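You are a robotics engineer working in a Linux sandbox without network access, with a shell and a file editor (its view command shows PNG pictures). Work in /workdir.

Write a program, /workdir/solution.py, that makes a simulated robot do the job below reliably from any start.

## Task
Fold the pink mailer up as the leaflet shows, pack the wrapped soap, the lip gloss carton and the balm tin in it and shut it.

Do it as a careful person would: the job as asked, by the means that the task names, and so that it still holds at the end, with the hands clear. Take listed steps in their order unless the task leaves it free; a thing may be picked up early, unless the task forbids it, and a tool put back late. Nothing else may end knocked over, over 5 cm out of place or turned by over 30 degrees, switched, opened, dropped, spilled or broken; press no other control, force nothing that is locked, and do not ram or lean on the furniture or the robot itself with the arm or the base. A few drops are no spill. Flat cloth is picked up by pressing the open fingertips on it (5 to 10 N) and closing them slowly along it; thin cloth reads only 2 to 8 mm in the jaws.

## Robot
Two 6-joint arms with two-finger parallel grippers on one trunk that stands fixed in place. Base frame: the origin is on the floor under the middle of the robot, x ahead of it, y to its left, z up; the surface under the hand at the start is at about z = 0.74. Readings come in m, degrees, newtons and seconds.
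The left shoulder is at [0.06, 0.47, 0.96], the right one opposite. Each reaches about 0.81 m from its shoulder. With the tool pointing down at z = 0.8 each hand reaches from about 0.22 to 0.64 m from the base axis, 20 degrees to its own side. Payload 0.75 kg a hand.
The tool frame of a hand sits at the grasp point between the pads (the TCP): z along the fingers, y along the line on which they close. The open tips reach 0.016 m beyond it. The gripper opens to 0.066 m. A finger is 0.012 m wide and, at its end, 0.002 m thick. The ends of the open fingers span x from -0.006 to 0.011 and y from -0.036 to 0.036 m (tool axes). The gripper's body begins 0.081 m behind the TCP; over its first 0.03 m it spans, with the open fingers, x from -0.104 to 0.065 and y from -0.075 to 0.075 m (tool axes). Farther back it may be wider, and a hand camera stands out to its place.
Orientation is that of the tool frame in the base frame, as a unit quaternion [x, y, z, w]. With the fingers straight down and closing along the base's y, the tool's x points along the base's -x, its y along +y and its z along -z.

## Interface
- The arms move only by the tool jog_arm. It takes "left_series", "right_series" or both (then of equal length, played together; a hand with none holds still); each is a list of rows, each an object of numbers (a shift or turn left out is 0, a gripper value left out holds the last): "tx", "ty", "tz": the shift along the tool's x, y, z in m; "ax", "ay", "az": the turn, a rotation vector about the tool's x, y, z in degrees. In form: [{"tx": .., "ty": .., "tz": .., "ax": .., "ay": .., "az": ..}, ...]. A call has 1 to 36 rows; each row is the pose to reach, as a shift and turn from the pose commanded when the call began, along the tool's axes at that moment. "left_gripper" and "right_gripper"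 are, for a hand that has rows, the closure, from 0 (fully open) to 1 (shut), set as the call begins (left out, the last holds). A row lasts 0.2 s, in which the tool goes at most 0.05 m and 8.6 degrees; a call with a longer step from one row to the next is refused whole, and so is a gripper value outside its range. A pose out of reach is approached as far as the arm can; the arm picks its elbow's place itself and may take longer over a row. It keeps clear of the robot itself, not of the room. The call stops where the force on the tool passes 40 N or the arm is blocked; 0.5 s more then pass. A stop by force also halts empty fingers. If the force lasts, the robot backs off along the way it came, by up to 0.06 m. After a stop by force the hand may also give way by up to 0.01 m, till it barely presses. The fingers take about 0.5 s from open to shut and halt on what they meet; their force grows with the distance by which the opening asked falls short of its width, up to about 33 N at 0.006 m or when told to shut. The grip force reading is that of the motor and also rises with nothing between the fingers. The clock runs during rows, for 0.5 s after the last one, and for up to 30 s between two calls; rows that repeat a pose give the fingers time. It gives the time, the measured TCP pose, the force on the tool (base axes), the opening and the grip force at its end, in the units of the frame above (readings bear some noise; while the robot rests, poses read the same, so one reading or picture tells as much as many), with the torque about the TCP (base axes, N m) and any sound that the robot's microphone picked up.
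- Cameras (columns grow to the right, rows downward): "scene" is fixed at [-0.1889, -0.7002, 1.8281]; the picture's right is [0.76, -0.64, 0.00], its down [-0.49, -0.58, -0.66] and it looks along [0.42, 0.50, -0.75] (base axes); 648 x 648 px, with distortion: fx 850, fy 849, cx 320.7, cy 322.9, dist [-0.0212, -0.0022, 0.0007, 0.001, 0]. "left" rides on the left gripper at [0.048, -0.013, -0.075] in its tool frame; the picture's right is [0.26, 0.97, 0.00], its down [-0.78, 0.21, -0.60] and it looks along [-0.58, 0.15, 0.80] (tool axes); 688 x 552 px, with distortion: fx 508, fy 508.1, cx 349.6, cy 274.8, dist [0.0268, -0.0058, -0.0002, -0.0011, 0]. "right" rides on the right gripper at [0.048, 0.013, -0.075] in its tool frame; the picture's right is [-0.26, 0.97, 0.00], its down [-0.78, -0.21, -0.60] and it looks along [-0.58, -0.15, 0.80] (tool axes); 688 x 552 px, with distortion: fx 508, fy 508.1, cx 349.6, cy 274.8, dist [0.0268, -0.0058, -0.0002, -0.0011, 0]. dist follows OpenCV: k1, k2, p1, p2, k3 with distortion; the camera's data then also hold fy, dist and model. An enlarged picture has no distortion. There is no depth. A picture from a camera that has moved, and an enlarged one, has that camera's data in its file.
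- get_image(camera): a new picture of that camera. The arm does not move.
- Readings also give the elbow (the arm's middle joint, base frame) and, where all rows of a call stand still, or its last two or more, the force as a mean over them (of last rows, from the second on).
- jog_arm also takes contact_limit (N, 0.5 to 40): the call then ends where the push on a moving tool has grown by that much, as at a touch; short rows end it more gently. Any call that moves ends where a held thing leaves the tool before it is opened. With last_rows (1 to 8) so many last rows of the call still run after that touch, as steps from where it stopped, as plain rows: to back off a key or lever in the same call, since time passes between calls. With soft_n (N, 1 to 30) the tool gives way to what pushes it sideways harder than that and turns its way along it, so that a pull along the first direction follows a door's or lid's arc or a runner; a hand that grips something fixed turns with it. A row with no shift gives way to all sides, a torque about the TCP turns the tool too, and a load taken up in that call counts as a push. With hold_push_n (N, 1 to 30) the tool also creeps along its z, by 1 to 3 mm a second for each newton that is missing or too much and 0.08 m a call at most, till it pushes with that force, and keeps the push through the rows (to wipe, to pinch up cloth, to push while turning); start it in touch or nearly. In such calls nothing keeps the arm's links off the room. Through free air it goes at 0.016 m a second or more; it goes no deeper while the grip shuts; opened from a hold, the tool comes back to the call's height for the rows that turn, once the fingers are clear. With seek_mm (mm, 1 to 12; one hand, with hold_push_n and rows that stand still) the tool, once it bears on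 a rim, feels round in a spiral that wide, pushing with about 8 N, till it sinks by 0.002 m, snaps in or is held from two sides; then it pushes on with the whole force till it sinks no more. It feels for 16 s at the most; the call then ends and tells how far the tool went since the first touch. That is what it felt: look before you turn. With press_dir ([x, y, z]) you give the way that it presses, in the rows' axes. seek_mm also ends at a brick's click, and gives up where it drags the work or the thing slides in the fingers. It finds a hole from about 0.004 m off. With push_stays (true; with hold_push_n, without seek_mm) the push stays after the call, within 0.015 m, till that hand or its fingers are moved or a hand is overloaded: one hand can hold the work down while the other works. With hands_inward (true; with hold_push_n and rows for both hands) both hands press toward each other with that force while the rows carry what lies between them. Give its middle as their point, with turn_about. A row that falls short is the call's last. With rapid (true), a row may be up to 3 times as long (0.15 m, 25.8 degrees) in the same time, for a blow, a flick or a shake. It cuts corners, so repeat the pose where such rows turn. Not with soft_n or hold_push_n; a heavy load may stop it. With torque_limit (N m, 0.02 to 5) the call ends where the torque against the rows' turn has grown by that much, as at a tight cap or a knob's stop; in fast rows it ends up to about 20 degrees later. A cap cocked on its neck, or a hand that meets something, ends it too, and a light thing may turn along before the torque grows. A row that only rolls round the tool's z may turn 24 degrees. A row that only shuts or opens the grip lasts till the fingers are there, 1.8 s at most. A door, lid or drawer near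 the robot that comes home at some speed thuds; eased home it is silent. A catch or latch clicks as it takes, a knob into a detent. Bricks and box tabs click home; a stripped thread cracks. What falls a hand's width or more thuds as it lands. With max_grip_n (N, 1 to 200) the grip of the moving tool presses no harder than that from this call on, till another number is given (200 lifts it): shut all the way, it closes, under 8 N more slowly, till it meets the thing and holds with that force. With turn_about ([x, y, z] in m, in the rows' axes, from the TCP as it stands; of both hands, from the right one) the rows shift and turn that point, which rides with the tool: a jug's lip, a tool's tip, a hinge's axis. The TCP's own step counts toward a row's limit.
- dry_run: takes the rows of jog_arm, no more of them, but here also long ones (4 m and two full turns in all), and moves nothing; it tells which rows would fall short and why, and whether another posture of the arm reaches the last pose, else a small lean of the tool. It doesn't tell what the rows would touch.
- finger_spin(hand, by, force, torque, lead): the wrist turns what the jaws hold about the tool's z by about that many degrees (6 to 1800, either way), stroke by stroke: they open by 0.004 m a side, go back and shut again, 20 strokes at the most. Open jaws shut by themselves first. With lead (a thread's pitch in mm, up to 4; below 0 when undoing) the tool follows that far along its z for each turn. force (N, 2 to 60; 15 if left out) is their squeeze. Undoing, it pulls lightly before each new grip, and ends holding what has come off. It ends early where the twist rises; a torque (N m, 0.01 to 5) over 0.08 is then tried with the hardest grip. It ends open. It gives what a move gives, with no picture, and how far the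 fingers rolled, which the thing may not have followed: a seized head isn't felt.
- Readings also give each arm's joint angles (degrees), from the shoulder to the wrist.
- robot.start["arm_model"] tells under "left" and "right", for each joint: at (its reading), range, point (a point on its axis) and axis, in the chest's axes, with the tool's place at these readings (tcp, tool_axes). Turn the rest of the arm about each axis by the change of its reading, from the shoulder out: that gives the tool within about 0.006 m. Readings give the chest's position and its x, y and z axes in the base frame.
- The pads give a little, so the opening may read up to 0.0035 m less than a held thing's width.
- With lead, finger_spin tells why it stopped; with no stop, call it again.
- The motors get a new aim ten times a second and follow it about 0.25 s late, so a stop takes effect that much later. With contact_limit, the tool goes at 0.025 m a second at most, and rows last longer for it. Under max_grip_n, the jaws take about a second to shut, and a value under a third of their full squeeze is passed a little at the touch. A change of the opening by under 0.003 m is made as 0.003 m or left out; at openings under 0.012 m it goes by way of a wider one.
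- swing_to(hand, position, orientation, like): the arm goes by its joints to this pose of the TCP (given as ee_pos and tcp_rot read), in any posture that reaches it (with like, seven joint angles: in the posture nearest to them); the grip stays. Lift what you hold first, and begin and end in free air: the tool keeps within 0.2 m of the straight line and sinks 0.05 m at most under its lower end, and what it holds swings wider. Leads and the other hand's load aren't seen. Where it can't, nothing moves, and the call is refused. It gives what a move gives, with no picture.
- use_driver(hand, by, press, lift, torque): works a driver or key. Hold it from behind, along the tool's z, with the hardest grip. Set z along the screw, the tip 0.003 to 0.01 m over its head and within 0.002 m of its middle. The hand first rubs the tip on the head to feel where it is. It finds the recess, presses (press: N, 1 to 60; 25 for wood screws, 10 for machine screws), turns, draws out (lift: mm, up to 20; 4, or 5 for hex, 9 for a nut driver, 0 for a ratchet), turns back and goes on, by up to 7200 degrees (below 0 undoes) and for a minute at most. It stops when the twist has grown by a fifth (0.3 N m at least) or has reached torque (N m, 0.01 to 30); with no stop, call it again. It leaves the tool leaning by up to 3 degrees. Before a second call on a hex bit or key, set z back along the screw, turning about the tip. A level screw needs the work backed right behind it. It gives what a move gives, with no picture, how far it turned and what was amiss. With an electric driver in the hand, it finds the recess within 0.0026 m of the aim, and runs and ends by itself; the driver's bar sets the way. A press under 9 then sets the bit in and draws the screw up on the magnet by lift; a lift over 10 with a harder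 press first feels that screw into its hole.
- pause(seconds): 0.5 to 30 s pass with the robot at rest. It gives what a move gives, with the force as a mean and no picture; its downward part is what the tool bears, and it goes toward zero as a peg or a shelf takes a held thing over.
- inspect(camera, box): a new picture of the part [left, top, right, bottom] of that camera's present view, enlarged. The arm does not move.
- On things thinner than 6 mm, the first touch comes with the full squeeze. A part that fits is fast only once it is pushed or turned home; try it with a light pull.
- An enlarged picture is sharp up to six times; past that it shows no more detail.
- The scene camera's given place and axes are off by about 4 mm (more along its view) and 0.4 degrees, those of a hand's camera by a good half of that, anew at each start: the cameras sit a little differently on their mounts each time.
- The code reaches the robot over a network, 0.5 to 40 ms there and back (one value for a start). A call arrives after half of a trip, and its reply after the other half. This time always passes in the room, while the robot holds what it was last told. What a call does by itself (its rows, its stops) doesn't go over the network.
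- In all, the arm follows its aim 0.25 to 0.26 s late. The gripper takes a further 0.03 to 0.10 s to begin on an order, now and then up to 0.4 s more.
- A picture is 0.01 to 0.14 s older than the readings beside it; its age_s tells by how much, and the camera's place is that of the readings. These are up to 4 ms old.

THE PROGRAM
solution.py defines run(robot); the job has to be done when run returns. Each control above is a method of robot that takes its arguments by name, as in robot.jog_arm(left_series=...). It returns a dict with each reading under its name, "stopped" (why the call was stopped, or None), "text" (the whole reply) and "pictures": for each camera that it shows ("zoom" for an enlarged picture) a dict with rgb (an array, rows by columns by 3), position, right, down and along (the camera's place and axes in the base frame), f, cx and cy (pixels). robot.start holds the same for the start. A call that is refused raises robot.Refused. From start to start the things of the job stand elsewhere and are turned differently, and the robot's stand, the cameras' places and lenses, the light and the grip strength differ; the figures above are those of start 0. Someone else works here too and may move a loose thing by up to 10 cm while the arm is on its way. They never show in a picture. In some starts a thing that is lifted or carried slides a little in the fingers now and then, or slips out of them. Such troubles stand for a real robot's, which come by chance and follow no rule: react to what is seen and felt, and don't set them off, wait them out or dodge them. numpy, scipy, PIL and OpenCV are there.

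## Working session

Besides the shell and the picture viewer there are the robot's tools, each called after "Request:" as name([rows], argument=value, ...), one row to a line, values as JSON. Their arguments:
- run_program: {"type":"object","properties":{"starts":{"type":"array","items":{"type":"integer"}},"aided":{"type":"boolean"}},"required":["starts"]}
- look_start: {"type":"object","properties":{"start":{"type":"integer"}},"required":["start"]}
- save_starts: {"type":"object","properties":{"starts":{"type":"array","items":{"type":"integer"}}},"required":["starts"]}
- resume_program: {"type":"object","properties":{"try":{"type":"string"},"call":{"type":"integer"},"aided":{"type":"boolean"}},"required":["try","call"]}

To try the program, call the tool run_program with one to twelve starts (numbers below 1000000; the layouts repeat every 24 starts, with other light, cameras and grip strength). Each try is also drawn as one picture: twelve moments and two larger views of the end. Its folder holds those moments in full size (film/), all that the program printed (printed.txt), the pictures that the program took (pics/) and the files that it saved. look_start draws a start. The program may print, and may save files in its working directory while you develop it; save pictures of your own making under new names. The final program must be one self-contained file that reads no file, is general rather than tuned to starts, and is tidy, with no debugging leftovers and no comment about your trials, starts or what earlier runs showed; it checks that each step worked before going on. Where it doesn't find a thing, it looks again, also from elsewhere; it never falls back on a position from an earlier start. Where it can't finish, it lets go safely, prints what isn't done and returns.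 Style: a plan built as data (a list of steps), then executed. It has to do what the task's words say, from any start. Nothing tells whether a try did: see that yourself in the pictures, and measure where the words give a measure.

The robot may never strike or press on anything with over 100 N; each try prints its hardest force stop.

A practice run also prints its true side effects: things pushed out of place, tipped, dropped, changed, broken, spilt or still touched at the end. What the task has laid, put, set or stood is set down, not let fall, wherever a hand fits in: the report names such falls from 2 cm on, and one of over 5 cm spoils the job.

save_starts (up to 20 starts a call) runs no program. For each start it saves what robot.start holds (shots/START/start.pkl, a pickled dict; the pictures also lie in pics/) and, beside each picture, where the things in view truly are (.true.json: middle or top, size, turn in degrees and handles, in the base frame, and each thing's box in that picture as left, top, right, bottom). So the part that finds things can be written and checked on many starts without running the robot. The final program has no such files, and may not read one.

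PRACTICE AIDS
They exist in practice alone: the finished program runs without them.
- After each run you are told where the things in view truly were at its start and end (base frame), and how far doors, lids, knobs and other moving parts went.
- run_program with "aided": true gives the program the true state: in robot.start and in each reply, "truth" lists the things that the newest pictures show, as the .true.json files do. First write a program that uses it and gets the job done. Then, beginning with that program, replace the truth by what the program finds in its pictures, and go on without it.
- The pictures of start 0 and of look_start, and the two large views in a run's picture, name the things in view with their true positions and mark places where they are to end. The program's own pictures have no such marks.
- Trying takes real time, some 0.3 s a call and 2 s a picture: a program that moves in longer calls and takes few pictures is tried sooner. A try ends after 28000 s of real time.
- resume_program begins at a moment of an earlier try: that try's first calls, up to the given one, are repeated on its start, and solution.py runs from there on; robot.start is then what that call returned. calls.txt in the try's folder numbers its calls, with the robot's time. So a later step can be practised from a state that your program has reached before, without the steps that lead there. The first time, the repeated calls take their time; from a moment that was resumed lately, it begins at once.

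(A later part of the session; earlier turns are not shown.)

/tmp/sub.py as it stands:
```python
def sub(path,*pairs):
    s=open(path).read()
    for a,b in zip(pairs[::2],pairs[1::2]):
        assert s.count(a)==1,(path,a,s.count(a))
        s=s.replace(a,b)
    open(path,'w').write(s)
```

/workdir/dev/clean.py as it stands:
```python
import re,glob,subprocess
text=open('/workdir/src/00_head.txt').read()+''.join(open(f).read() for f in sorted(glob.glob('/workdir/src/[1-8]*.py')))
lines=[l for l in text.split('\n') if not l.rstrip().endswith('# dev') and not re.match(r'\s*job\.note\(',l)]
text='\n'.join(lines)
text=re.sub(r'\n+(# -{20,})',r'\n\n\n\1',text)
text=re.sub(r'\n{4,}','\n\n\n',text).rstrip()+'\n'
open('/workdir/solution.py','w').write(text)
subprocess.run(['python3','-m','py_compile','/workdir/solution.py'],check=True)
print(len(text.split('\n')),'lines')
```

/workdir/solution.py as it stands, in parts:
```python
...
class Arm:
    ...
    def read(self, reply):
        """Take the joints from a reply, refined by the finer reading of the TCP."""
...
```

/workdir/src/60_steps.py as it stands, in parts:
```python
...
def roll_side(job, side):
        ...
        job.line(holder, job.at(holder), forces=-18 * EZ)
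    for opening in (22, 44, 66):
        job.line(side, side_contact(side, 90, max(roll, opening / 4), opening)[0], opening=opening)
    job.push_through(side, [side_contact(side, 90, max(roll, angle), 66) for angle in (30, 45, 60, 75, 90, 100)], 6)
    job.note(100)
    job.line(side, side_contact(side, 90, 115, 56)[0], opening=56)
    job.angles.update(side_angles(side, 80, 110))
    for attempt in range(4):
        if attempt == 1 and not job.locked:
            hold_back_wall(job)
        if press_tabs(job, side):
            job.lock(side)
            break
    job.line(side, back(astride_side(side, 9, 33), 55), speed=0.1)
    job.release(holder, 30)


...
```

```bash
cd /workdir; cat src/10_geometry.py src/20_arm.py
```

```text
import re
from collections import namedtuple
from contextlib import suppress

import cv2
import numpy as np
from scipy import ndimage
from scipy.optimize import least_squares
from scipy.sparse.csgraph import dijkstra
from scipy.spatial import ConvexHull
from scipy.spatial.transform import Rotation

# Lengths are in metres and angles in degrees unless a name says otherwise.
MM = 0.001
TABLE = 0.74
STAND_X, STAND_Z = 0.18, 0.83              # the front edge of the slab that the arms stand on
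HANDS = ("left", "right")
SENSE = {"left": -1, "right": 1}
OTHER = {"left": "right", "right": "left"}
EX, EY, EZ = np.eye(3)


class Trouble(Exception):
    """A step that could not be done."""


# ---------------------------------------------------------------- geometry

def unit(v):
    v = np.asarray(v, float)
    return v / np.linalg.norm(v)


def turn(axis, degrees):
    return cv2.Rodrigues(np.asarray(axis, float) * np.radians(degrees))[0]


def pose(R, p=(0, 0, 0)):
    T = np.eye(4)
    T[:3, :3], T[:3, 3] = R, p
    return T


def shift(x=0.0, y=0.0, z=0.0):
    return pose(np.eye(3), (x, y, z))


def flat(x, y, yaw, z=0.0):
    return pose(turn(EZ, yaw), (x, y, z))


def yaw_of(T):
    return np.degrees(np.arctan2(T[1, 0], T[0, 0]))


def inv(T):
    return pose(T[:3, :3].T, -T[:3, :3].T @ T[:3, 3])


def apply(T, points):
    return np.asarray(points, float) @ T[:3, :3].T + T[:3, 3]


def twist(x):
    """The pose of a shift (m) and a rotation vector (radians)."""
    return pose(cv2.Rodrigues(np.array(x[3:6], float))[0], x[:3])


def rotvec(R):
    return Rotation.from_matrix(R[:3, :3]).as_rotvec()


def apart(A, B):
    """Distance and angle between two poses."""
    cosine = (np.trace(A[:3, :3].T @ B[:3, :3]) - 1) / 2
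    return np.linalg.norm(A[:3, 3] - B[:3, 3]), np.degrees(np.arccos(np.clip(cosine, -1, 1)))


def blend(A, B, s):
    R = A[:3, :3] @ cv2.Rodrigues(rotvec(A[:3, :3].T @ B[:3, :3]) * s)[0]
    return pose(R, A[:3, 3] * (1 - s) + B[:3, 3] * s)


def wrap(degrees, period=360):
    return (degrees + period / 2) % period - period / 2


def soften(r):
    """Residuals under a Cauchy loss."""
    return np.sign(r) * np.sqrt(np.log1p(r * r))


def facing(heading, tilt, roll=0.0):
    """Tool axes: fingers tilted from straight down toward a heading, then rolled.

    With no roll the jaws close along a level line and the camera is underneath."""
    return turn(EZ, heading) @ turn(EY, 180 - tilt) @ turn(EZ, roll)


# ---------------------------------------------------------------- one arm

UPPER_ARM, FOREARM, WRIST_TO_TCP, ELBOW_BEND = 0.3059, 0.3, 0.1997, 11.23
JOINT_LOW = np.array([-172, -100, 16, -165, -100, -162.0])
JOINT_HIGH = np.array([172, 67.5, 172, 165, 122, 162.0])
JOINT_FRICTION = np.array([0.15, 0.57, 0.4, 0.13, 0.25, 0.1])    # degrees of lag
JOINT_DRAG = np.array([0.0, 0.09, 0.0, 0.0, 0.0, 0.0])           # more lag, per N m of weight
JOINT_SAG = np.array([0.0, 0.215, 0.12, 0.4, 0.4, 0.0])          # degrees per N m of weight
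JOINT_GIVE = np.array([0.4, 0.19, 0.15, 0.6, 0.6, 2.0])          # degrees per N m of push
FULL_OPENING = 0.066
TIP_X, TIP_Z = 0.0032, 0.0159
FINGER_BALLS = np.array([(3, 1.5, 11, 5), (2, 5, -2, 9), (1, 9, -18, 14), (0, 15, -38, 21), (0, 15, -60, 25)]) * MM
HAND_BALLS = np.array([*[(0, y, -81, 23) for y in (-58, -29, 0, 29, 58)], (43, 10, -86, 29), (43, -10, -86, 29),
                       (0, 0, -120, 41), (0, 0, -160, 41), (-48, 0, -122, 24), (-84, 0, -108, 30)]) * MM
FOREARM_BALLS = 7


def tip(finger=0, opening=FULL_OPENING):
    """The end of a finger (-1 or 1 along the tool's y; 0 is between them), in tool axes."""
    return np.array([TIP_X, finger * opening / 2, TIP_Z])


def parked(name):
    return pose(facing(0, 0), (0.32, 0.47 if name == "left" else -0.42, 1.0))


class Arm:
    """Kinematics of an arm, with what has been learnt of its offsets and friction."""

    push = np.zeros(3)                     # the force that the fingertips are to press with

    def __init__(self, name):
        self.name = name
        self.sense = -1 if name == "left" else 1
        self.shoulder = np.array([0.06, -0.47 * self.sense, 0.96])
        self.offset = np.zeros(6)          # true joint angles less their readings
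        self.camera = np.eye(4)            # the camera's true pose in the tool frame
        self.bias = np.zeros((2, 6))       # lag that the model misses, going down and up
        self.lead = np.zeros(6)            # the way that each joint was last driven
        self.joints = self.aim = self.command = None
        self.home = parked(name)           # where the hand waits
        self.opening, self.shut = FULL_OPENING, False

    def chain(self, q):
        """The joints' axes, points on them and the tool's pose."""
        R1 = turn(EZ, self.sense * q[0])
        elbow = self.shoulder + R1 @ turn(EY, q[1] + ELBOW_BEND)[:, 2] * UPPER_ARM
        R2 = R1 @ turn(EY, q[1] + q[2])
        wrist = elbow + R2[:, 2] * FOREARM
        R3 = R2 @ turn(EZ, self.sense * q[3])
        R = R3 @ turn(EY, q[4]) @ turn(EZ, self.sense * q[5])
        axes = np.array([self.sense * EZ, R1[:, 1], R1[:, 1],
                         self.sense * R2[:, 2], R3[:, 1], self.sense * R[:, 2]])
        points = np.array([self.shoulder, self.shoulder, elbow, wrist, wrist, wrist])
        return axes, points, pose(R, wrist + R[:, 2] * WRIST_TO_TCP)

    def tool(self, q=None):
        return self.chain(self.joints if q is None else q)[2]

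    def jacobian(self, q):
        """Shift of the TCP for a degree of each joint."""
        axes, points, T = self.chain(q)
        return np.cross(axes, T[:3, 3] - points).T * np.radians(1)

    def solve(self, T):
        """Joint angles for a tool pose, or None where it is out of reach."""
        w = T[:3, 3] - WRIST_TO_TCP * T[:3, 2] - self.shoulder
        d = np.linalg.norm(w)
        if not 0.05 < d < UPPER_ARM + FOREARM:
            return None
        heading = np.degrees(np.arctan2(w[1], w[0]))
        bend = np.degrees(np.arccos((d * d - UPPER_ARM ** 2 - FOREARM ** 2) / (2 * UPPER_ARM * FOREARM)))
        lean = np.degrees(np.arctan2(np.hypot(w[0], w[1]), w[2])
                          - np.arccos((d * d + UPPER_ARM ** 2 - FOREARM ** 2) / (2 * UPPER_ARM * d)))
        R = (turn(EZ, heading) @ turn(EY, lean + bend)).T @ T[:3, :3]
        roll, pitch, spin = np.degrees([np.arctan2(R[1, 2], R[0, 2]), np.arccos(np.clip(R[2, 2], -1, 1)),
                                        np.arctan2(R[2, 1], -R[2, 0])])
        return np.array([self.sense * heading, lean - ELBOW_BEND, bend + ELBOW_BEND,
                         self.sense * roll, pitch, self.sense * spin])

    def margin(self, T):
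        """Degrees that a pose leaves to the joints' limits and to a straight wrist."""
        q = self.solve(T)
        if q is None:
            return -90.0
        q = q - self.offset
        return min((q - JOINT_LOW).min(), (JOINT_HIGH - q).min(), q[4] - 8)

    def body(self, q, opening=FULL_OPENING):
        """Balls that stand for the hand and the forearm: rows of a centre and a radius."""
        _, points, T = self.chain(q)
        balls = np.vstack([FINGER_BALLS + (0, opening / 2, 0, 0), FINGER_BALLS * (1, -1, 1, 1) - (0, opening / 2, 0, 0), HAND_BALLS])
        balls[:, :3] = apply(T, balls[:, :3])
        return np.vstack([balls, np.linspace([*points[3], 0.036], [*points[2], 0.05], FOREARM_BALLS)])

    def whole_body(self, q, opening=FULL_OPENING):
        return np.vstack([self.body(q, opening), np.linspace([*self.chain(q)[1][2], 0.05], [*self.shoulder, 0.07], 6)])

    def weight_torque(self, q):
        axes, points, T = self.chain(q)
        masses = ((0.79, 0.3 * points[1] + 0.7 * points[2], 1), (0.73, (points[2] + points[3]) / 2, 2),
                  (0.115, points[3] + 0.04 * T[:3, 2], 4), (0.6, apply(T, (-0.015, 0, -0.1)), 5))
        torque = np.zeros(6)
        for mass, centre, last in masses:
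            lever = centre - points[:last + 1]
            torque[:last + 1] += 9.81 * mass * (lever[:, 0] * axes[:last + 1, 1] - lever[:, 1] * axes[:last + 1, 0])
        return torque

    def order(self, q, lead):
        """The pose to command for the joints to come to rest at q when driven the ways of lead."""
        up = (lead + 1) / 2
        weight = self.weight_torque(q)
        lag = JOINT_SAG * weight - (JOINT_FRICTION + JOINT_DRAG * abs(weight)) * lead
        lag += self.bias[0] * (1 - up) + self.bias[1] * up - JOINT_GIVE * np.degrees(self.jacobian(q).T @ self.push)
        return self.tool(q - self.offset - lag)

    def read(self, reply):
        """Take the joints from a reply, refined by the finer reading of the TCP."""
        q = np.array(reply[self.name + "_joint angles"], float)[[0, 1, 3, 4, 5, 6]]
        J = self.jacobian(q)
        miss = np.array(reply[self.name + "_ee_pos"]) - self.tool(q)[:3, 3]
        q += J.T @ np.linalg.solve(J @ J.T + np.eye(3) * (0.12 * MM / 0.05) ** 2, miss)
        self.joints = q + self.offset
        self.opening = reply[self.name + "_opening"]

    def rest(self):
        """The robot holds the arm where it is read."""
        self.command = self.tool(self.joints - self.offset)
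        self.aim, self.lead, self.push = self.joints.copy(), np.zeros(6), np.zeros(3)

    def learn(self, moved):
        """Take up the lag seen after a move through free air."""
        for j in np.flatnonzero((abs(self.lead) > 0.99) & moved):
            self.bias[int(self.lead[j] > 0), j] += np.clip(0.85 * (self.joints[j] - self.aim[j]), -0.5, 0.5)
        self.bias = np.clip(self.bias, -0.8, 0.8)


def out_of_sight(arm, eye):
    """A pose beside the work in which an arm hides as little of it as it can from a camera."""
    spaces = (((0.27, 0, TABLE), (0.47, 0.32, 0.95), 300), ((0.22, -0.05, TABLE), (0.62, 0.48, TABLE), 150),
              ((0.25, -0.4, TABLE), (0.6, -0.1, TABLE), 60))
    rays = np.vstack([np.random.default_rng(0).uniform(low, high, (count, 3)) for low, high, count in spaces]) - eye
    rays /= np.linalg.norm(rays, axis=1, keepdims=True)

    def cost(T):
        balls = arm.whole_body(arm.solve(T))
        hidden = np.linalg.norm(np.cross(balls[:, :3] - eye, rays[:, None]), axis=2) < balls[:, 3] + 0.012
        return hidden.any(1).mean() + 0.1 * apart(T, parked(arm.name))[0]
    poses = [pose(facing(heading, 0), arm.shoulder + turn(EZ, heading) @ (radius, 0, rise))
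             for heading in arm.sense * np.arange(-30, 76, 15) for radius, rise in ((0.2, 0), (0.2, 0.07), (0.26, 0.04))]
    poses = [T for T in poses if abs(T[1, 3]) > max(0.22, 1.3 * T[0, 3] - 0.015)
             and room_gap(arm, arm.body(arm.solve(T)), LEAST_ROOM) > 0.02]
    return min([parked(arm.name), *poses], key=cost)


# ---------------------------------------------------------------- both arms

class Rig:
    """Moves both arms along paths of true tool poses."""

    def __init__(self, robot):
        self.robot, self.clicks = robot, 0
        self.adrift = set(HANDS)           # hands whose commanded pose is not known exactly
        self.arms = {name: Arm(name) for name in HANDS}
        self.note(robot.start)
        for arm in self.arms.values():
            arm.rest()
            arm.camera = inv(arm.command) @ camera_pose(robot.start["pictures"][arm.name])
            arm.home = out_of_sight(arm, np.array(robot.start["pictures"]["scene"]["position"]))

    def note(self, reply):
        self.reply = reply
        self.clicks += sum(line.count("click") for line in reply.get("text", "").splitlines() if line.startswith("heard"))
        for arm in self.arms.values():
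            arm.read(reply)

    def anchor(self, name, command=None):
        """Make a hand's commanded pose known; where that is refused, it is left for later."""
        command = self.arms[name].command if command is None else command
        try:
            self.note(self.robot.swing_to(hand=name, position=command[:3, 3].tolist(),
                                          orientation=Rotation.from_matrix(command[:3, :3]).as_quat().tolist()))
        except self.robot.Refused:
            self.adrift.add(name)
        else:
            self.arms[name].command = command
            self.adrift.discard(name)

    def picture(self, camera):
        return self.robot.get_image(camera=camera)["pictures"][camera]

    def send(self, orders, jaws, **options):
        """Play commanded poses; tell whether they ran to their end."""
        while any(orders.values()):
            call, played = dict(options), 36
            for name, poses in orders.items():
                steps = [inv(self.arms[name].command) @ T for T in poses[:played]]
                call[name + "_series"] = [
                    dict(zip(("tx", "ty", "tz", "ax", "ay", "az"), [*S[:3, 3].tolist(), *np.degrees(rotvec(S)).tolist()]))
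                    for S in steps]
                if name in jaws:
                    self.arms[name].shut = jaws[name] < MM
                    call[name + "_gripper"] = float(np.clip(1 - jaws[name] / FULL_OPENING, 0, 1))
            self.note(self.robot.jog_arm(**call))
            stop = self.reply["stopped"] or ""
            if "held thing left" in stop:
                row = re.search(r"row (\d+)", stop)
                played = min(int(row.group(1)) if row else 1, len(steps))
                orders = self.rejoin({name: poses[played - 1:] for name, poses in orders.items()})
            elif "commanded pose is now the measured" in stop:
                idle = {name: [arm.command] for name, arm in self.arms.items() if name not in orders and arm.push.any()}
                rows = self.rejoin(idle, moved=[name for name in HANDS if name not in idle])
                if idle:
                    self.send({name: rows[name] for name in idle}, {})
                return False
            elif "out of reach" in self.reply["text"]:
                short = max(map(float, re.findall(r"short by ([\d.]+) m", self.reply["text"])), default=1)
                self.recover(orders)
                return short < 0.007 and all(len(poses) <= played for poses in orders.values())
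            else:
                for name, poses in orders.items():
                    self.arms[name].command = poses[:played][-1]
                orders = {name: poses[played:] for name, poses in orders.items()}
        return True

    def rejoin(self, rest, moved=()):
        """After a stop, the orders that lead both hands back to the rest of their way."""
        kept = {arm: (arm.aim, arm.lead, arm.push) for name, arm in self.arms.items() if name not in moved}
        count = max([1, *map(len, rest.values())])
        rest = {name: rest.get(name, [arm.command] * count) for name, arm in self.arms.items()}
        self.recover(HANDS)
        for arm, state in kept.items():
            arm.aim, arm.lead, arm.push = state
        orders = {name: [arm.command] for name, arm in self.arms.items()}
        self.extend(orders, {name: poses[0] for name, poses in rest.items()})
        return {name: orders[name][1:] + rest[name][1:] for name in HANDS}

    def recover(self, names):
        """After a stop, take up from where the hands are."""
        for arm in (self.arms[name] for name in names):
            arm.rest()
        for arm in (self.arms[name] for name in names):
            self.anchor(arm.name, arm.order(arm.aim, arm.lead))

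    def play(self, tracks, jaws=None, pushes=None, wait=0, free=False, **options):
        """Follow rows of true joint angles, leading each joint by its friction."""
        jaws, pushes = jaws or {}, pushes or {}
        arms = [self.arms[name] for name in set(tracks) | set(jaws)]
        count = max([len(rows) for rows in tracks.values()] + [1])
        before = {arm.name: arm.joints.copy() for arm in arms}
        orders = {arm.name: [arm.command] for arm in arms}
        for k in range(count):
            goals, leads = {}, {}
            for arm in arms:
                rows = tracks.get(arm.name, [arm.aim])
                goals[arm] = rows[min(k, len(rows) - 1)]
                leads[arm] = np.clip(arm.lead + (goals[arm] - arm.aim) / 0.04, -1, 1)
            if any(abs(leads[arm] - arm.lead)[1:3].max() > 1 for arm in arms):
                self.extend(orders, {arm.name: arm.order(arm.aim, leads[arm]) for arm in arms})
            for arm in arms:
                arm.bias *= np.exp(-abs(goals[arm] - arm.aim) / 25)
                arm.aim, arm.lead = goals[arm], leads[arm]
                arm.push = pushes[arm.name][k] if arm.name in pushes else arm.push
            self.extend(orders, {arm.name: arm.order(arm.aim, arm.lead) for arm in arms})
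        done = self.send({name: poses[1:] + poses[-1:] * wait for name, poses in orders.items()}, jaws, **options)
        if done and free:
            for arm in arms:
                arm.learn(abs(arm.joints - before[arm.name]) > 0.15)
        return done

    @staticmethod
    def extend(orders, poses):
        """Add one pose for each hand, in as many rows as the longest step needs."""
        gaps = [apart(orders[name][-1], T) for name, T in poses.items()]
        count = int(max(max(d / 0.047, a / 8.0) for d, a in gaps)) + 1
        for name, T in poses.items():
            last = orders[name][-1]
            orders[name] += [blend(last, T, (k + 1) / count) for k in range(count)]

    def reach(self, name, T):
        q = self.arms[name].solve(T)
        if q is None:
            raise Trouble(f"a pose is out of the {name} hand's reach")
        return q

    def line(self, ways, speed=0.05, forces=None, **options):
        """Go straight through the poses given for each hand, pushing with the forces given for them."""
        ways = {name: [way] if isinstance(way, np.ndarray) else list(way) for name, way in ways.items()}
        at = {name: self.arms[name].tool(self.arms[name].aim) for name in ways}
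        tracks, pushes = {name: [] for name in ways}, {name: [self.arms[name].push] for name in forces or {}}
        for k in range(max(map(len, ways.values()))):
            to = {name: way[min(k, len(way) - 1)] for name, way in ways.items()}
            longest = max(max(d, a * 0.0015) for d, a in (apart(at[name], to[name]) for name in ways))
            count = int(longest / (0.2 * speed) + 0.8) or 1
            for name in ways:
                tracks[name] += [self.reach(name, blend(at[name], to[name], (i + 1) / count)) for i in range(count)]
            for name, rows in pushes.items():
                rows += list(np.linspace(rows[-1], forces[name][k], count + 1)[1:])
            at = to
        return self.play(tracks, pushes={name: rows[1:] for name, rows in pushes.items()}, **options)

    def glide(self, ways, **options):
        """Go through the poses given for each hand by turning the joints evenly."""
        ways = {name: [way] if isinstance(way, np.ndarray) else list(way) for name, way in ways.items()}
        for name in sorted(self.adrift & set(ways)):
            self.anchor(name)
        at = {name: self.arms[name].aim for name in ways}
        tracks = {name: [] for name in ways}
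        legs = max(map(len, ways.values()))
        for k in range(legs):
            to = {name: self.reach(name, way[min(k, len(way) - 1)]) for name, way in ways.items()}
            count = int(max((abs(to[name] - at[name]) / (3.5, 3.5, 4.5, 6, 6, 7)).max() for name in ways)) + 1
            shares = list((np.arange(count) + 1) / count)
            if k == legs - 1:
                shares[-1:] = [1 - 0.4 / count, 1 - 0.1 / count, 1]
            for name in ways:
                tracks[name] += [at[name] + (to[name] - at[name]) * s for s in shares]
            at = to
        return self.play(tracks, **{"free": True, **options})

    def settle(self, *names, within=0.6 * MM):
        """Correct hands that stand in free air until they are where they were sent."""
        for _ in range(4):
            orders = {}
            for arm in (self.arms[name] for name in names):
                miss, J = arm.aim - arm.joints, arm.jacobian(arm.aim)
                if np.linalg.norm(J @ miss) > within:
                    wrong = np.linalg.norm(J, axis=0) * abs(miss) > within / 3
                    arm.lead[wrong] = np.sign(miss[wrong])
                    orders[arm.name] = wrong
            if not orders:
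                return
            self.play({name: [self.arms[name].aim] for name in orders})
            for name, wrong in orders.items():
                self.arms[name].learn(wrong)

    def press(self, forces):
        """Have hands that touch something press down on it from where they are."""
        orders = {}
        for name, force in forces.items():
            arm = self.arms[name]
            first, start = arm.push, arm.tool(arm.aim)
            start[2, 3] = arm.tool()[2, 3]
            arm.aim, orders[name] = self.reach(name, start), []
            for share in (0.25, 0.5, 0.75, 1, 1):
                arm.push = first * (1 - share) - EZ * force * share
                orders[name].append(arm.order(arm.aim, arm.lead))
        return self.send(orders, {})

    def jaws(self, openings, wait=3, **options):
        return self.play({}, jaws=openings, wait=wait, **options)
```

```bash
cd /workdir; python3 - <<'E'
exec(open('/tmp/sub.py').read())
sub('src/60_steps.py','if attempt == 1 and not job.locked:','if attempt == 2 and not job.locked:')
E
python3 dev/clean.py; python3 -m pyflakes solution.py 2>&1 | head; grep -n "dev\b\|note(" solution.py | head -20; cp solution.py dev/clean_v2.py
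```

```text
2105 lines
python3.13: No module named pyflakes
269:        self.note(robot.start)
275:    def note(self, reply):
285:            self.note(self.robot.swing_to(hand=name, position=command[:3, 3].tolist(),
308:            self.note(self.robot.jog_arm(**call))
1407:        self.rig.note(self.rig.robot.pause(seconds=seconds))
```

Request:
run_program(starts=[2000,2001,2002,2003,2004,2005,2006,2007,2008,2009,2010,2011])

```text
start 2000: the program ran to its end; ended at 1104 s after 463 calls; force stops 0; side effects: none; picture: runs/104_start2000/film.png
truly, at the start (base frame, m): pink mailer middle [0.32, 0.16, 0.741], turned -73.0 degrees; wrapped soap middle [0.311, -0.167, 0.755], turned 88.0 degrees; pink mailer inside top [0.323, 0.161, 0.743], turned -73.0 degrees; lip gloss carton middle [0.396, -0.169, 0.755], turned 88.0 degrees; balm tin middle [0.476, -0.171, 0.754], turned 88.0 degrees; project board middle [0.396, -0.169, 0.743], turned 88.0 degrees; pink mailer right inner wall middle [0.377, -0.025, 0.741], turned to 0.0 degrees (shut 90.0, open 0.0); pink mailer right wall top middle [0.367, 0.007, 0.741], turned to 0.0 degrees (shut 90.0, open 0.0); pink mailer back wall middle [0.406, 0.187, 0.741], turned to -0.0 degrees (shut 90.0, open 0.0); pink mailer right outer wall middle [0.357, 0.041, 0.741], turned to -0.0 degrees (shut 90.0, open 0.0); pink mailer front wall middle [0.233, 0.133, 0.741], turned to 0.0 degrees (shut 90.0, open 0.0); pink mailer right back ear middle [0.439, 0.075, 0.741], turned to 0.0 degrees (shut 90.0, open 0.0); pink mailer right front ear middle [0.269, 0.023, 0.741], turned to -0.0 degrees (shut 90.0, open 0.0); pink mailer left outer wall middle [0.283, 0.279, 0.741], turned to -0.0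 degrees (shut 90.0, open 0.0); pink mailer left back ear middle [0.37, 0.297, 0.741], turned to 0.0 degrees (shut 90.0, open 0.0); pink mailer left front ear middle [0.2, 0.245, 0.741], turned to -0.0 degrees (shut 90.0, open 0.0)
truly, at the end (base frame, m): pink mailer middle [0.351, 0.113, 0.741], turned -28.0 degrees; pink mailer left wall top middle [0.271, 0.156, 0.805], turned to 80.3 degrees (shut 90.0, open 0.0); pink mailer back wall middle [0.378, 0.165, 0.773], turned to 91.1 degrees (shut 90.0, open 0.0); pink mailer left lid wing middle [0.279, 0.153, 0.779], turned to 90.2 degrees (shut 90.0, open 0.0); pink mailer left outer wall middle [0.268, 0.157, 0.773], turned to 89.6 degrees (shut 90.0, open 0.0); pink mailer left inner wall middle [0.274, 0.154, 0.775], turned to 99.0 degrees (shut 90.0, open 0.0); project board middle [0.396, -0.169, 0.743], turned 88.0 degrees; pink mailer lid middle [0.351, 0.114, 0.802], turned to 91.2 degrees (shut 90.0, open 0.0)
truly, parts that move: pink mailer right inner wall turns from 90 (shut) to 0 (open) degrees: 0 at the start, 0 to 108.2 on the way, 98.6 at the end; pink mailer right wall top turns from 90 (shut) to 0 (open) degrees: 0 at the start, -0.1 to 98.9 on the way, 80.6 at the end; pink mailer back wall turns from 90 (shut) to 0 (open) degrees: -0 at the start, -0 to 144.6 on the way, 91.1 at the end; pink mailer right outer wall turns from 90 (shut) to 0 (open) degrees: -0 at the start, -0 to 90.5 on the way, 89.6 at the end; pink mailer front wall turns from 90 (shut) to 0 (open) degrees: 0 at the start, 0 to 138 on the way, 89.2 at the end; pink mailer right back ear turns from 90 (shut) to 0 (open) degrees: 0 at the start, -19.3 to 147.3 on the way, 89.5 at the end; pink mailer right front ear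 turns from 90 (shut) to 0 (open) degrees: -0 at the start, -4.7 to 146.4 on the way, 89.5 at the end; pink mailer left outer wall turns from 90 (shut) to 0 (open) degrees: -0 at the start, -0 to 90.4 on the way, 89.6 at the end
Trouble: lift flap did not come out right.
The mailer is folded, packed and shut.

start 2001: the program ran to its end; ended at 1179 s after 501 calls; force stops 0; side effects: none; picture: runs/104_start2001/film.png
truly, at the start (base frame, m): pink mailer middle [0.357, 0.155, 0.741], turned -78.0 degrees; wrapped soap middle [0.313, -0.269, 0.755], turned 53.0 degrees; pink mailer inside top [0.361, 0.156, 0.743], turned -78.0 degrees; lip gloss carton middle [0.381, -0.32, 0.755], turned 53.0 degrees; balm tin middle [0.445, -0.369, 0.754], turned 53.0 degrees; pink mailer right outer wall middle [0.384, 0.033, 0.741], turned to -0.0 degrees (shut 90.0, open 0.0); pink mailer right front ear middle [0.294, 0.023, 0.741], turned to -0.0 degrees (shut 90.0, open 0.0); pink mailer front wall middle [0.269, 0.136, 0.741], turned to 0.0 degrees (shut 90.0, open 0.0); pink mailer right wall top middle [0.391, -0.001, 0.741], turned to 0.0 degrees (shut 90.0, open 0.0); pink mailer right back ear middle [0.469, 0.06, 0.741], turned to 0.0 degrees (shut 90.0, open 0.0); pink mailer right inner wall middle [0.398, -0.035, 0.741], turned to 0.0 degrees (shut 90.0, open 0.0); pink mailer back wall middle [0.446, 0.174, 0.741], turned to -0.0 degrees (shut 90.0, open 0.0); pink mailer left front ear middle [0.246, 0.25, 0.741], turned to -0.0 degrees (shut 90.0, open 0.0); pink mailer left outer wall middle [0.331, 0.277, 0.741], turned to -0.0 degrees (shut 90.0, open 0.0); project board middle [0.381, -0.32, 0.743], turned 53.0 degrees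; pink mailer right lid wing middle [0.555, 0.09, 0.741], turned to 0.0 degrees (shut 90.0, open 0.0)
truly, at the end (base frame, m): pink mailer middle [0.369, 0.114, 0.741], turned -27.0 degrees; project board middle [0.381, -0.32, 0.743], turned 53.0 degrees; pink mailer left wall top middle [0.289, 0.155, 0.805], turned to 83.9 degrees (shut 90.0, open 0.0); pink mailer back wall middle [0.396, 0.165, 0.773], turned to 91.2 degrees (shut 90.0, open 0.0); pink mailer left lid wing middle [0.296, 0.152, 0.779], turned to 89.3 degrees (shut 90.0, open 0.0); pink mailer left outer wall middle [0.286, 0.157, 0.773], turned to 89.6 degrees (shut 90.0, open 0.0); pink mailer left inner wall middle [0.293, 0.153, 0.774], turned to 95.4 degrees (shut 90.0, open 0.0); pink mailer lid middle [0.369, 0.114, 0.802], turned to 91.1 degrees (shut 90.0, open 0.0); pink mailer left front ear middle [0.274, 0.126, 0.772], turned to 89.5 degrees (shut 90.0, open 0.0)
truly, parts that move: pink mailer right outer wall turns from 90 (shut) to 0 (open) degrees: -0 at the start, -0.1 to 90.5 on the way, 89.6 at the end; pink mailer right front ear turns from 90 (shut) to 0 (open) degrees: -0 at the start, -5.5 to 147.6 on the way, 89.5 at the end; pink mailer front wall turns from 90 (shut) to 0 (open) degrees: 0 at the start, 0 to 138.6 on the way, 89.2 at the end; pink mailer right wall top turns from 90 (shut) to 0 (open) degrees: 0 at the start, 0 to 90.8 on the way, 83.4 at the end; pink mailer right back ear turns from 90 (shut) to 0 (open) degrees: 0 at the start, -27.8 to 144.9 on the way, 89.5 at the end; pink mailer right inner wall turns from 90 (shut) to 0 (open) degrees: 0 at the start, 0 to 108.5 on the way, 95.9 at the end; pink mailer back wall turns from 90 (shut) to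 0 (open) degrees: -0 at the start, -0.1 to 147.7 on the way, 91.2 at the end; pink mailer left front ear turns from 90 (shut) to 0 (open) degrees: -0 at the start, -5.5 to 150.2 on the way, 89.5 at the end
The mailer is folded, packed and shut.

start 2002: the program ran to its end; ended at 1046 s after 437 calls; force stops 0; side effects: none; picture: runs/104_start2002/film.png
truly, at the start (base frame, m): pink mailer middle [0.323, 0.198, 0.741], turned -59.0 degrees; wrapped soap middle [0.316, -0.311, 0.755], turned 111.0 degrees; pink mailer inside top [0.327, 0.2, 0.743], turned -59.0 degrees; lip gloss carton middle [0.395, -0.28, 0.755], turned 111.0 degrees; balm tin middle [0.47, -0.251, 0.754], turned 111.0 degrees; pink mailer right outer wall middle [0.388, 0.092, 0.741], turned to -0.0 degrees (shut 90.0, open 0.0); pink mailer right front ear middle [0.308, 0.053, 0.741], turned to -0.0 degrees (shut 90.0, open 0.0); pink mailer right wall top middle [0.406, 0.062, 0.741], turned to 0.0 degrees (shut 90.0, open 0.0); pink mailer front wall middle [0.246, 0.151, 0.741], turned to 0.0 degrees (shut 90.0, open 0.0); pink mailer right inner wall middle [0.424, 0.033, 0.741], turned to 0.0 degrees (shut 90.0, open 0.0); pink mailer right back ear middle [0.46, 0.146, 0.741], turned to 0.0 degrees (shut 90.0, open 0.0); pink mailer back wall middle [0.4, 0.245, 0.741], turned to -0.0 degrees (shut 90.0, open 0.0); project board middle [0.395, -0.28, 0.743], turned 111.0 degrees; pink mailer left front ear middle [0.186, 0.251, 0.741], turned to -0.0 degrees (shut 90.0, open 0.0); pink mailer right lid wing middle [0.532, 0.202, 0.741], turned to 0.0 degrees (shut 90.0, open 0.0); pink mailer left outer wall middle [0.258, 0.305, 0.741], turned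 to -0.0 degrees (shut 90.0, open 0.0)
truly, at the end (base frame, m): pink mailer middle [0.357, 0.096, 0.741], turned -27.0 degrees; project board middle [0.395, -0.28, 0.743], turned 111.0 degrees; pillow mist middle [0.386, -0.72, 0.786], turned -90.0 degrees; pink mailer left wall top middle [0.277, 0.138, 0.805], turned to 80.0 degrees (shut 90.0, open 0.0); pink mailer back wall middle [0.384, 0.148, 0.773], turned to 91.2 degrees (shut 90.0, open 0.0); pink mailer left lid wing middle [0.284, 0.135, 0.779], turned to 90.3 degrees (shut 90.0, open 0.0); pink mailer left outer wall middle [0.274, 0.139, 0.773], turned to 89.6 degrees (shut 90.0, open 0.0); pink mailer left inner wall middle [0.28, 0.136, 0.775], turned to 99.3 degrees (shut 90.0, open 0.0); pink mailer lid middle [0.357, 0.097, 0.802], turned to 91.1 degrees (shut 90.0, open 0.0); pink mailer left front ear middle [0.262, 0.108, 0.772], turned to 89.5 degrees (shut 90.0, open 0.0); tray middle [0.556, -0.75, 0.757], turned -90.0 degrees
truly, parts that move: pink mailer right outer wall turns from 90 (shut) to 0 (open) degrees: -0 at the start, -0.3 to 90.5 on the way, 89.7 at the end; pink mailer right front ear turns from 90 (shut) to 0 (open) degrees: -0 at the start, -4.8 to 145.6 on the way, 89.5 at the end; pink mailer right wall top turns from 90 (shut) to 0 (open) degrees: 0 at the start, -0.1 to 99 on the way, 79.7 at the end; pink mailer front wall turns from 90 (shut) to 0 (open) degrees: 0 at the start, 0 to 138.1 on the way, 89.2 at the end; pink mailer right inner wall turns from 90 (shut) to 0 (open) degrees: 0 at the start, 0 to 109.8 on the way, 99.6 at the end; pink mailer right back ear turns from 90 (shut) to 0 (open) degrees: 0 at the start, -27.8 to 145.5 on the way, 89.5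 at the end; pink mailer back wall turns from 90 (shut) to 0 (open) degrees: -0 at the start, -0 to 148.1 on the way, 91.2 at the end; pink mailer left front ear turns from 90 (shut) to 0 (open) degrees: -0 at the start, -4.8 to 156.5 on the way, 89.5 at the end
The mailer is folded, packed and shut.

start 2003: the program ran to its end; ended at 1155 s after 483 calls; force stops 0; side effects: none; picture: runs/104_start2003/film.png
truly, at the start (base frame, m): pink mailer middle [0.411, 0.129, 0.741], turned -59.0 degrees; wrapped soap middle [0.376, -0.249, 0.755], turned 81.0 degrees; pink mailer inside top [0.414, 0.131, 0.743], turned -59.0 degrees; lip gloss carton middle [0.459, -0.263, 0.755], turned 81.0 degrees; balm tin middle [0.538, -0.275, 0.754], turned 81.0 degrees; pink mailer front wall middle [0.333, 0.082, 0.741], turned to 0.0 degrees (shut 90.0, open 0.0); project board middle [0.459, -0.263, 0.743], turned 81.0 degrees; pink mailer left front ear middle [0.274, 0.182, 0.741], turned to -0.0 degrees (shut 90.0, open 0.0); pink mailer right front ear middle [0.395, -0.016, 0.741], turned to -0.0 degrees (shut 90.0, open 0.0); pink mailer left outer wall middle [0.346, 0.236, 0.741], turned to -0.0 degrees (shut 90.0, open 0.0); pink mailer right outer wall middle [0.475, 0.022, 0.741], turned to -0.0 degrees (shut 90.0, open 0.0); pink mailer left wall top middle [0.328, 0.266, 0.741], turned to 0.0 degrees (shut 90.0, open 0.0); pink mailer right inner wall middle [0.511, -0.037, 0.741], turned to 0.0 degrees (shut 90.0, open 0.0); pink mailer right wall top middle [0.494, -0.007, 0.741], turned to 0.0 degrees (shut 90.0, open 0.0); pink mailer left inner wall middle [0.31, 0.295, 0.741], turned to 0.0 degrees (shut 90.0, open 0.0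); pink mailer back wall middle [0.488, 0.176, 0.741], turned to -0.0 degrees (shut 90.0, open 0.0)
truly, at the end (base frame, m): pink mailer middle [0.376, 0.096, 0.741], turned -27.0 degrees; pillow mist middle [0.436, -0.72, 0.786], turned -90.0 degrees; pink mailer left wall top middle [0.296, 0.137, 0.805], turned to 79.6 degrees (shut 90.0, open 0.0); pink mailer left outer wall middle [0.293, 0.138, 0.773], turned to 89.7 degrees (shut 90.0, open 0.0); pink mailer back wall middle [0.402, 0.148, 0.773], turned to 91.2 degrees (shut 90.0, open 0.0); pink mailer left lid wing middle [0.303, 0.134, 0.779], turned to 90.3 degrees (shut 90.0, open 0.0); pink mailer left inner wall middle [0.299, 0.135, 0.775], turned to 99.6 degrees (shut 90.0, open 0.0); project board middle [0.46, -0.263, 0.743], turned 81.0 degrees; pink mailer lid middle [0.376, 0.096, 0.802], turned to 91.1 degrees (shut 90.0, open 0.0); pink mailer left front ear middle [0.281, 0.107, 0.772], turned to 89.5 degrees (shut 90.0, open 0.0); tray middle [0.606, -0.75, 0.757], turned -90.0 degrees
truly, parts that move: pink mailer front wall turns from 90 (shut) to 0 (open) degrees: 0 at the start, 0 to 137.9 on the way, 89.2 at the end; pink mailer left front ear turns from 90 (shut) to 0 (open) degrees: -0 at the start, -4.6 to 151 on the way, 89.5 at the end; pink mailer right front ear turns from 90 (shut) to 0 (open) degrees: -0 at the start, -4.6 to 143.8 on the way, 89.5 at the end; pink mailer left outer wall turns from 90 (shut) to 0 (open) degrees: -0 at the start, -0 to 90.4 on the way, 89.7 at the end; pink mailer right outer wall turns from 90 (shut) to 0 (open) degrees: -0 at the start, -0 to 90.5 on the way, 89.6 at the end; pink mailer left wall top turns from 90 (shut) to 0 (open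) degrees: 0 at the start, 0 to 99.5 on the way, 79.6 at the end; pink mailer right inner wall turns from 90 (shut) to 0 (open) degrees: 0 at the start, 0 to 103.6 on the way, 99.3 at the end; pink mailer right wall top turns from 90 (shut) to 0 (open) degrees: 0 at the start, 0 to 99.1 on the way, 79.9 at the end
The mailer is folded, packed and shut.

start 2004: the program ran to its end; ended at 1109 s after 418 calls; force stops 0; side effects: none; picture: runs/104_start2004/film.png
truly, at the start (base frame, m): pink mailer middle [0.287, 0.268, 0.741], turned -61.0 degrees; wrapped soap middle [0.372, -0.256, 0.755], turned -158.0 degrees; pink mailer inside top [0.29, 0.27, 0.743], turned -61.0 degrees; lip gloss carton middle [0.34, -0.178, 0.755], turned -158.0 degrees; balm tin middle [0.31, -0.103, 0.754], turned -158.0 degrees; project board middle [0.34, -0.178, 0.743], turned -158.0 degrees; pink mailer right front ear middle [0.266, 0.123, 0.741], turned to -0.0 degrees (shut 90.0, open 0.0); pink mailer right outer wall middle [0.348, 0.159, 0.741], turned to -0.0 degrees (shut 90.0, open 0.0); pink mailer right inner wall middle [0.382, 0.099, 0.741], turned to 0.0 degrees (shut 90.0, open 0.0); pink mailer right wall top middle [0.365, 0.129, 0.741], turned to 0.0 degrees (shut 90.0, open 0.0); pink mailer right back ear middle [0.421, 0.211, 0.741], turned to 0.0 degrees (shut 90.0, open 0.0); pink mailer front wall middle [0.208, 0.223, 0.741], turned to 0.0 degrees (shut 90.0, open 0.0); pink mailer back wall middle [0.366, 0.313, 0.741], turned to -0.0 degrees (shut 90.0, open 0.0); pink mailer right lid wing middle [0.495, 0.265, 0.741], turned to 0.0 degrees (shut 90.0, open 0.0); pink mailer lid middle [0.443, 0.356, 0.741], turned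 to -0.0 degrees (shut 90.0, open 0.0); pink mailer left outer wall middle [0.225, 0.377, 0.741], turned to -0.0 degrees (shut 90.0, open 0.0)
truly, at the end (base frame, m): pink mailer middle [0.353, 0.123, 0.742], turned -84.0 degrees; wrapped soap middle [0.371, -0.277, 0.755], turned -158.0 degrees; pink mailer inside top [0.357, 0.123, 0.743], turned -84.0 degrees; lip gloss carton middle [0.339, -0.198, 0.755], turned -158.0 degrees; balm tin middle [0.308, -0.132, 0.754], turned -160.0 degrees; pink mailer left front ear middle [0.307, 0.209, 0.775], turned to 89.4 degrees (shut 90.0, open 0.0); pillow mist middle [0.336, -0.62, 0.786], turned -90.0 degrees; pink mailer front wall middle [0.29, 0.116, 0.772], turned to 81.8 degrees (shut 90.0, open 0.0); pink mailer left inner wall middle [0.333, 0.316, 0.743], turned to 1.0 degrees (shut 90.0, open 0.0); pink mailer left wall top middle [0.337, 0.282, 0.742], turned to 0.9 degrees (shut 90.0, open 0.0); pink mailer left outer wall middle [0.34, 0.247, 0.742], turned to -0.1 degrees (shut 90.0, open 0.0); pink mailer left back ear middle [0.386, 0.218, 0.778], turned to 87.3 degrees (shut 90.0, open 0.0); project board middle [0.339, -0.199, 0.743], turned -158.0 degrees; pink mailer left lid wing middle [0.436, 0.237, 0.858], turned to -3.3 degrees (shut 90.0, open 0.0); earplugs middle [0.326, -0.7, 0.752], turned -78.0 degrees; pink mailer right front ear middle [0.326, 0.028, 0.775], turned to 87.2 degrees (shut 90.0, open 0.0)
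truly, parts that move: pink mailer right front ear turns from 90 (shut) to 0 (open) degrees: -0 at the start, -4.4 to 147.2 on the way, 87.2 at the end; pink mailer right outer wall turns from 90 (shut) to 0 (open) degrees: -0 at the start, -2.9 to 4 on the way, 0.3 at the end; pink mailer right inner wall turns from 90 (shut) to 0 (open) degrees: 0 at the start, -0.9 to 14.1 on the way, -0.3 at the end; pink mailer right wall top turns from 90 (shut) to 0 (open) degrees: 0 at the start, 0 to 31.1 on the way, 25.2 at the end; pink mailer right back ear turns from 90 (shut) to 0 (open) degrees: 0 at the start, -27.8 to 10.6 on the way, 7.3 at the end; pink mailer front wall turns from 90 (shut) to 0 (open) degrees: 0 at the start, -0.1 to 137.8 on the way, 81.8 at the end; pink mailer back wall turns from 90 (shut) to 0 (open) degrees: -0 at the start, -0 to 147.6 on the way, 74 at the end; pink mailer right lid wing turns from 90 (shut) to 0 (open) degrees: 0 at the start, 0 to 1.6 on the way, 1 at the end
Trouble: fold ears did not come out right.
Trouble: the right hand has no hold of the side wall.
Trouble: the right hand has no hold of the side wall.
Trouble: the right hand has no hold of the side wall.
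Trouble: the right hand has no hold of the side wall.
Trouble: the right hand has no hold of the side wall.
Trouble: the right hand has no hold of the side wall.
Trouble: the right hand has no hold of the side wall.
Stopped, as a step failed again and again. Not done: roll the right side, roll the left side, fold the lid's left wing, fold the lid's right wing, pack the soap, pack the lip gloss carton, pack the balm tin, shut the lid.

start 2005: the program ran to its end; ended at 1129 s after 463 calls; force stops 0; side effects: none; picture: runs/104_start2005/film.png
truly, at the start (base frame, m): pink mailer middle [0.29, 0.147, 0.741], turned -63.0 degrees; wrapped soap middle [0.43, -0.395, 0.755], turned -161.0 degrees; pink mailer inside top [0.293, 0.149, 0.743], turned -63.0 degrees; lip gloss carton middle [0.403, -0.314, 0.755], turned -161.0 degrees; balm tin middle [0.378, -0.239, 0.754], turned -161.0 degrees; pink mailer right outer wall middle [0.347, 0.035, 0.741], turned to -0.0 degrees (shut 90.0, open 0.0); pink mailer right back ear middle [0.422, 0.084, 0.741], turned to 0.0 degrees (shut 90.0, open 0.0); pink mailer right wall top middle [0.363, 0.004, 0.741], turned to 0.0 degrees (shut 90.0, open 0.0); pink mailer back wall middle [0.371, 0.188, 0.741], turned to -0.0 degrees (shut 90.0, open 0.0); pink mailer right front ear middle [0.264, 0.003, 0.741], turned to -0.0 degrees (shut 90.0, open 0.0); pink mailer right inner wall middle [0.379, -0.026, 0.741], turned to 0.0 degrees (shut 90.0, open 0.0); pink mailer front wall middle [0.21, 0.105, 0.741], turned to 0.0 degrees (shut 90.0, open 0.0); pink mailer right lid wing middle [0.498, 0.135, 0.741], turned to 0.0 degrees (shut 90.0, open 0.0); pink mailer lid middle [0.45, 0.229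, 0.741], turned to -0.0 degrees (shut 90.0, open 0.0); pink mailer left outer wall middle [0.233, 0.258, 0.741], turned to -0.0 degrees (shut 90.0, open 0.0); project board middle [0.403, -0.314, 0.743], turned -161.0 degrees
truly, at the end (base frame, m): pink mailer middle [0.347, 0.097, 0.741], turned -28.0 degrees; project board middle [0.403, -0.314, 0.743], turned -161.0 degrees; pink mailer left wall top middle [0.268, 0.14, 0.805], turned to 80.8 degrees (shut 90.0, open 0.0); pink mailer back wall middle [0.375, 0.148, 0.773], turned to 91.2 degrees (shut 90.0, open 0.0); pink mailer left lid wing middle [0.275, 0.136, 0.779], turned to 89.1 degrees (shut 90.0, open 0.0); pink mailer left outer wall middle [0.265, 0.141, 0.773], turned to 89.6 degrees (shut 90.0, open 0.0); pink mailer left inner wall middle [0.271, 0.138, 0.775], turned to 98.5 degrees (shut 90.0, open 0.0); pink mailer lid middle [0.347, 0.097, 0.802], turned to 91.1 degrees (shut 90.0, open 0.0); pink mailer front wall middle [0.319, 0.044, 0.773], turned to 89.2 degrees (shut 90.0, open 0.0); pink mailer tuck flap middle [0.32, 0.047, 0.772], turned to 88.5 degrees (shut 90.0, open 0.0)
truly, parts that move: pink mailer right outer wall turns from 90 (shut) to 0 (open) degrees: -0 at the start, -0.1 to 90.5 on the way, 89.7 at the end; pink mailer right back ear turns from 90 (shut) to 0 (open) degrees: 0 at the start, -26.6 to 147.9 on the way, 89.5 at the end; pink mailer right wall top turns from 90 (shut) to 0 (open) degrees: 0 at the start, -0.2 to 99.1 on the way, 79.7 at the end; pink mailer back wall turns from 90 (shut) to 0 (open) degrees: -0 at the start, -0 to 147.3 on the way, 91.2 at the end; pink mailer right front ear turns from 90 (shut) to 0 (open) degrees: -0 at the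 start, -3 to 145.6 on the way, 89.5 at the end; pink mailer right inner wall turns from 90 (shut) to 0 (open) degrees: 0 at the start, 0 to 104.4 on the way, 99.5 at the end; pink mailer front wall turns from 90 (shut) to 0 (open) degrees: 0 at the start, -0.5 to 136.8 on the way, 89.2 at the end; pink mailer right lid wing turns from 90 (shut) to 0 (open) degrees: 0 at the start, 0 to 162.6 on the way, 95.7 at the end
The mailer is folded, packed and shut.

start 2006: the program ran to its end; ended at 1148 s after 465 calls; force stops 0; side effects: none; picture: runs/104_start2006/film.png
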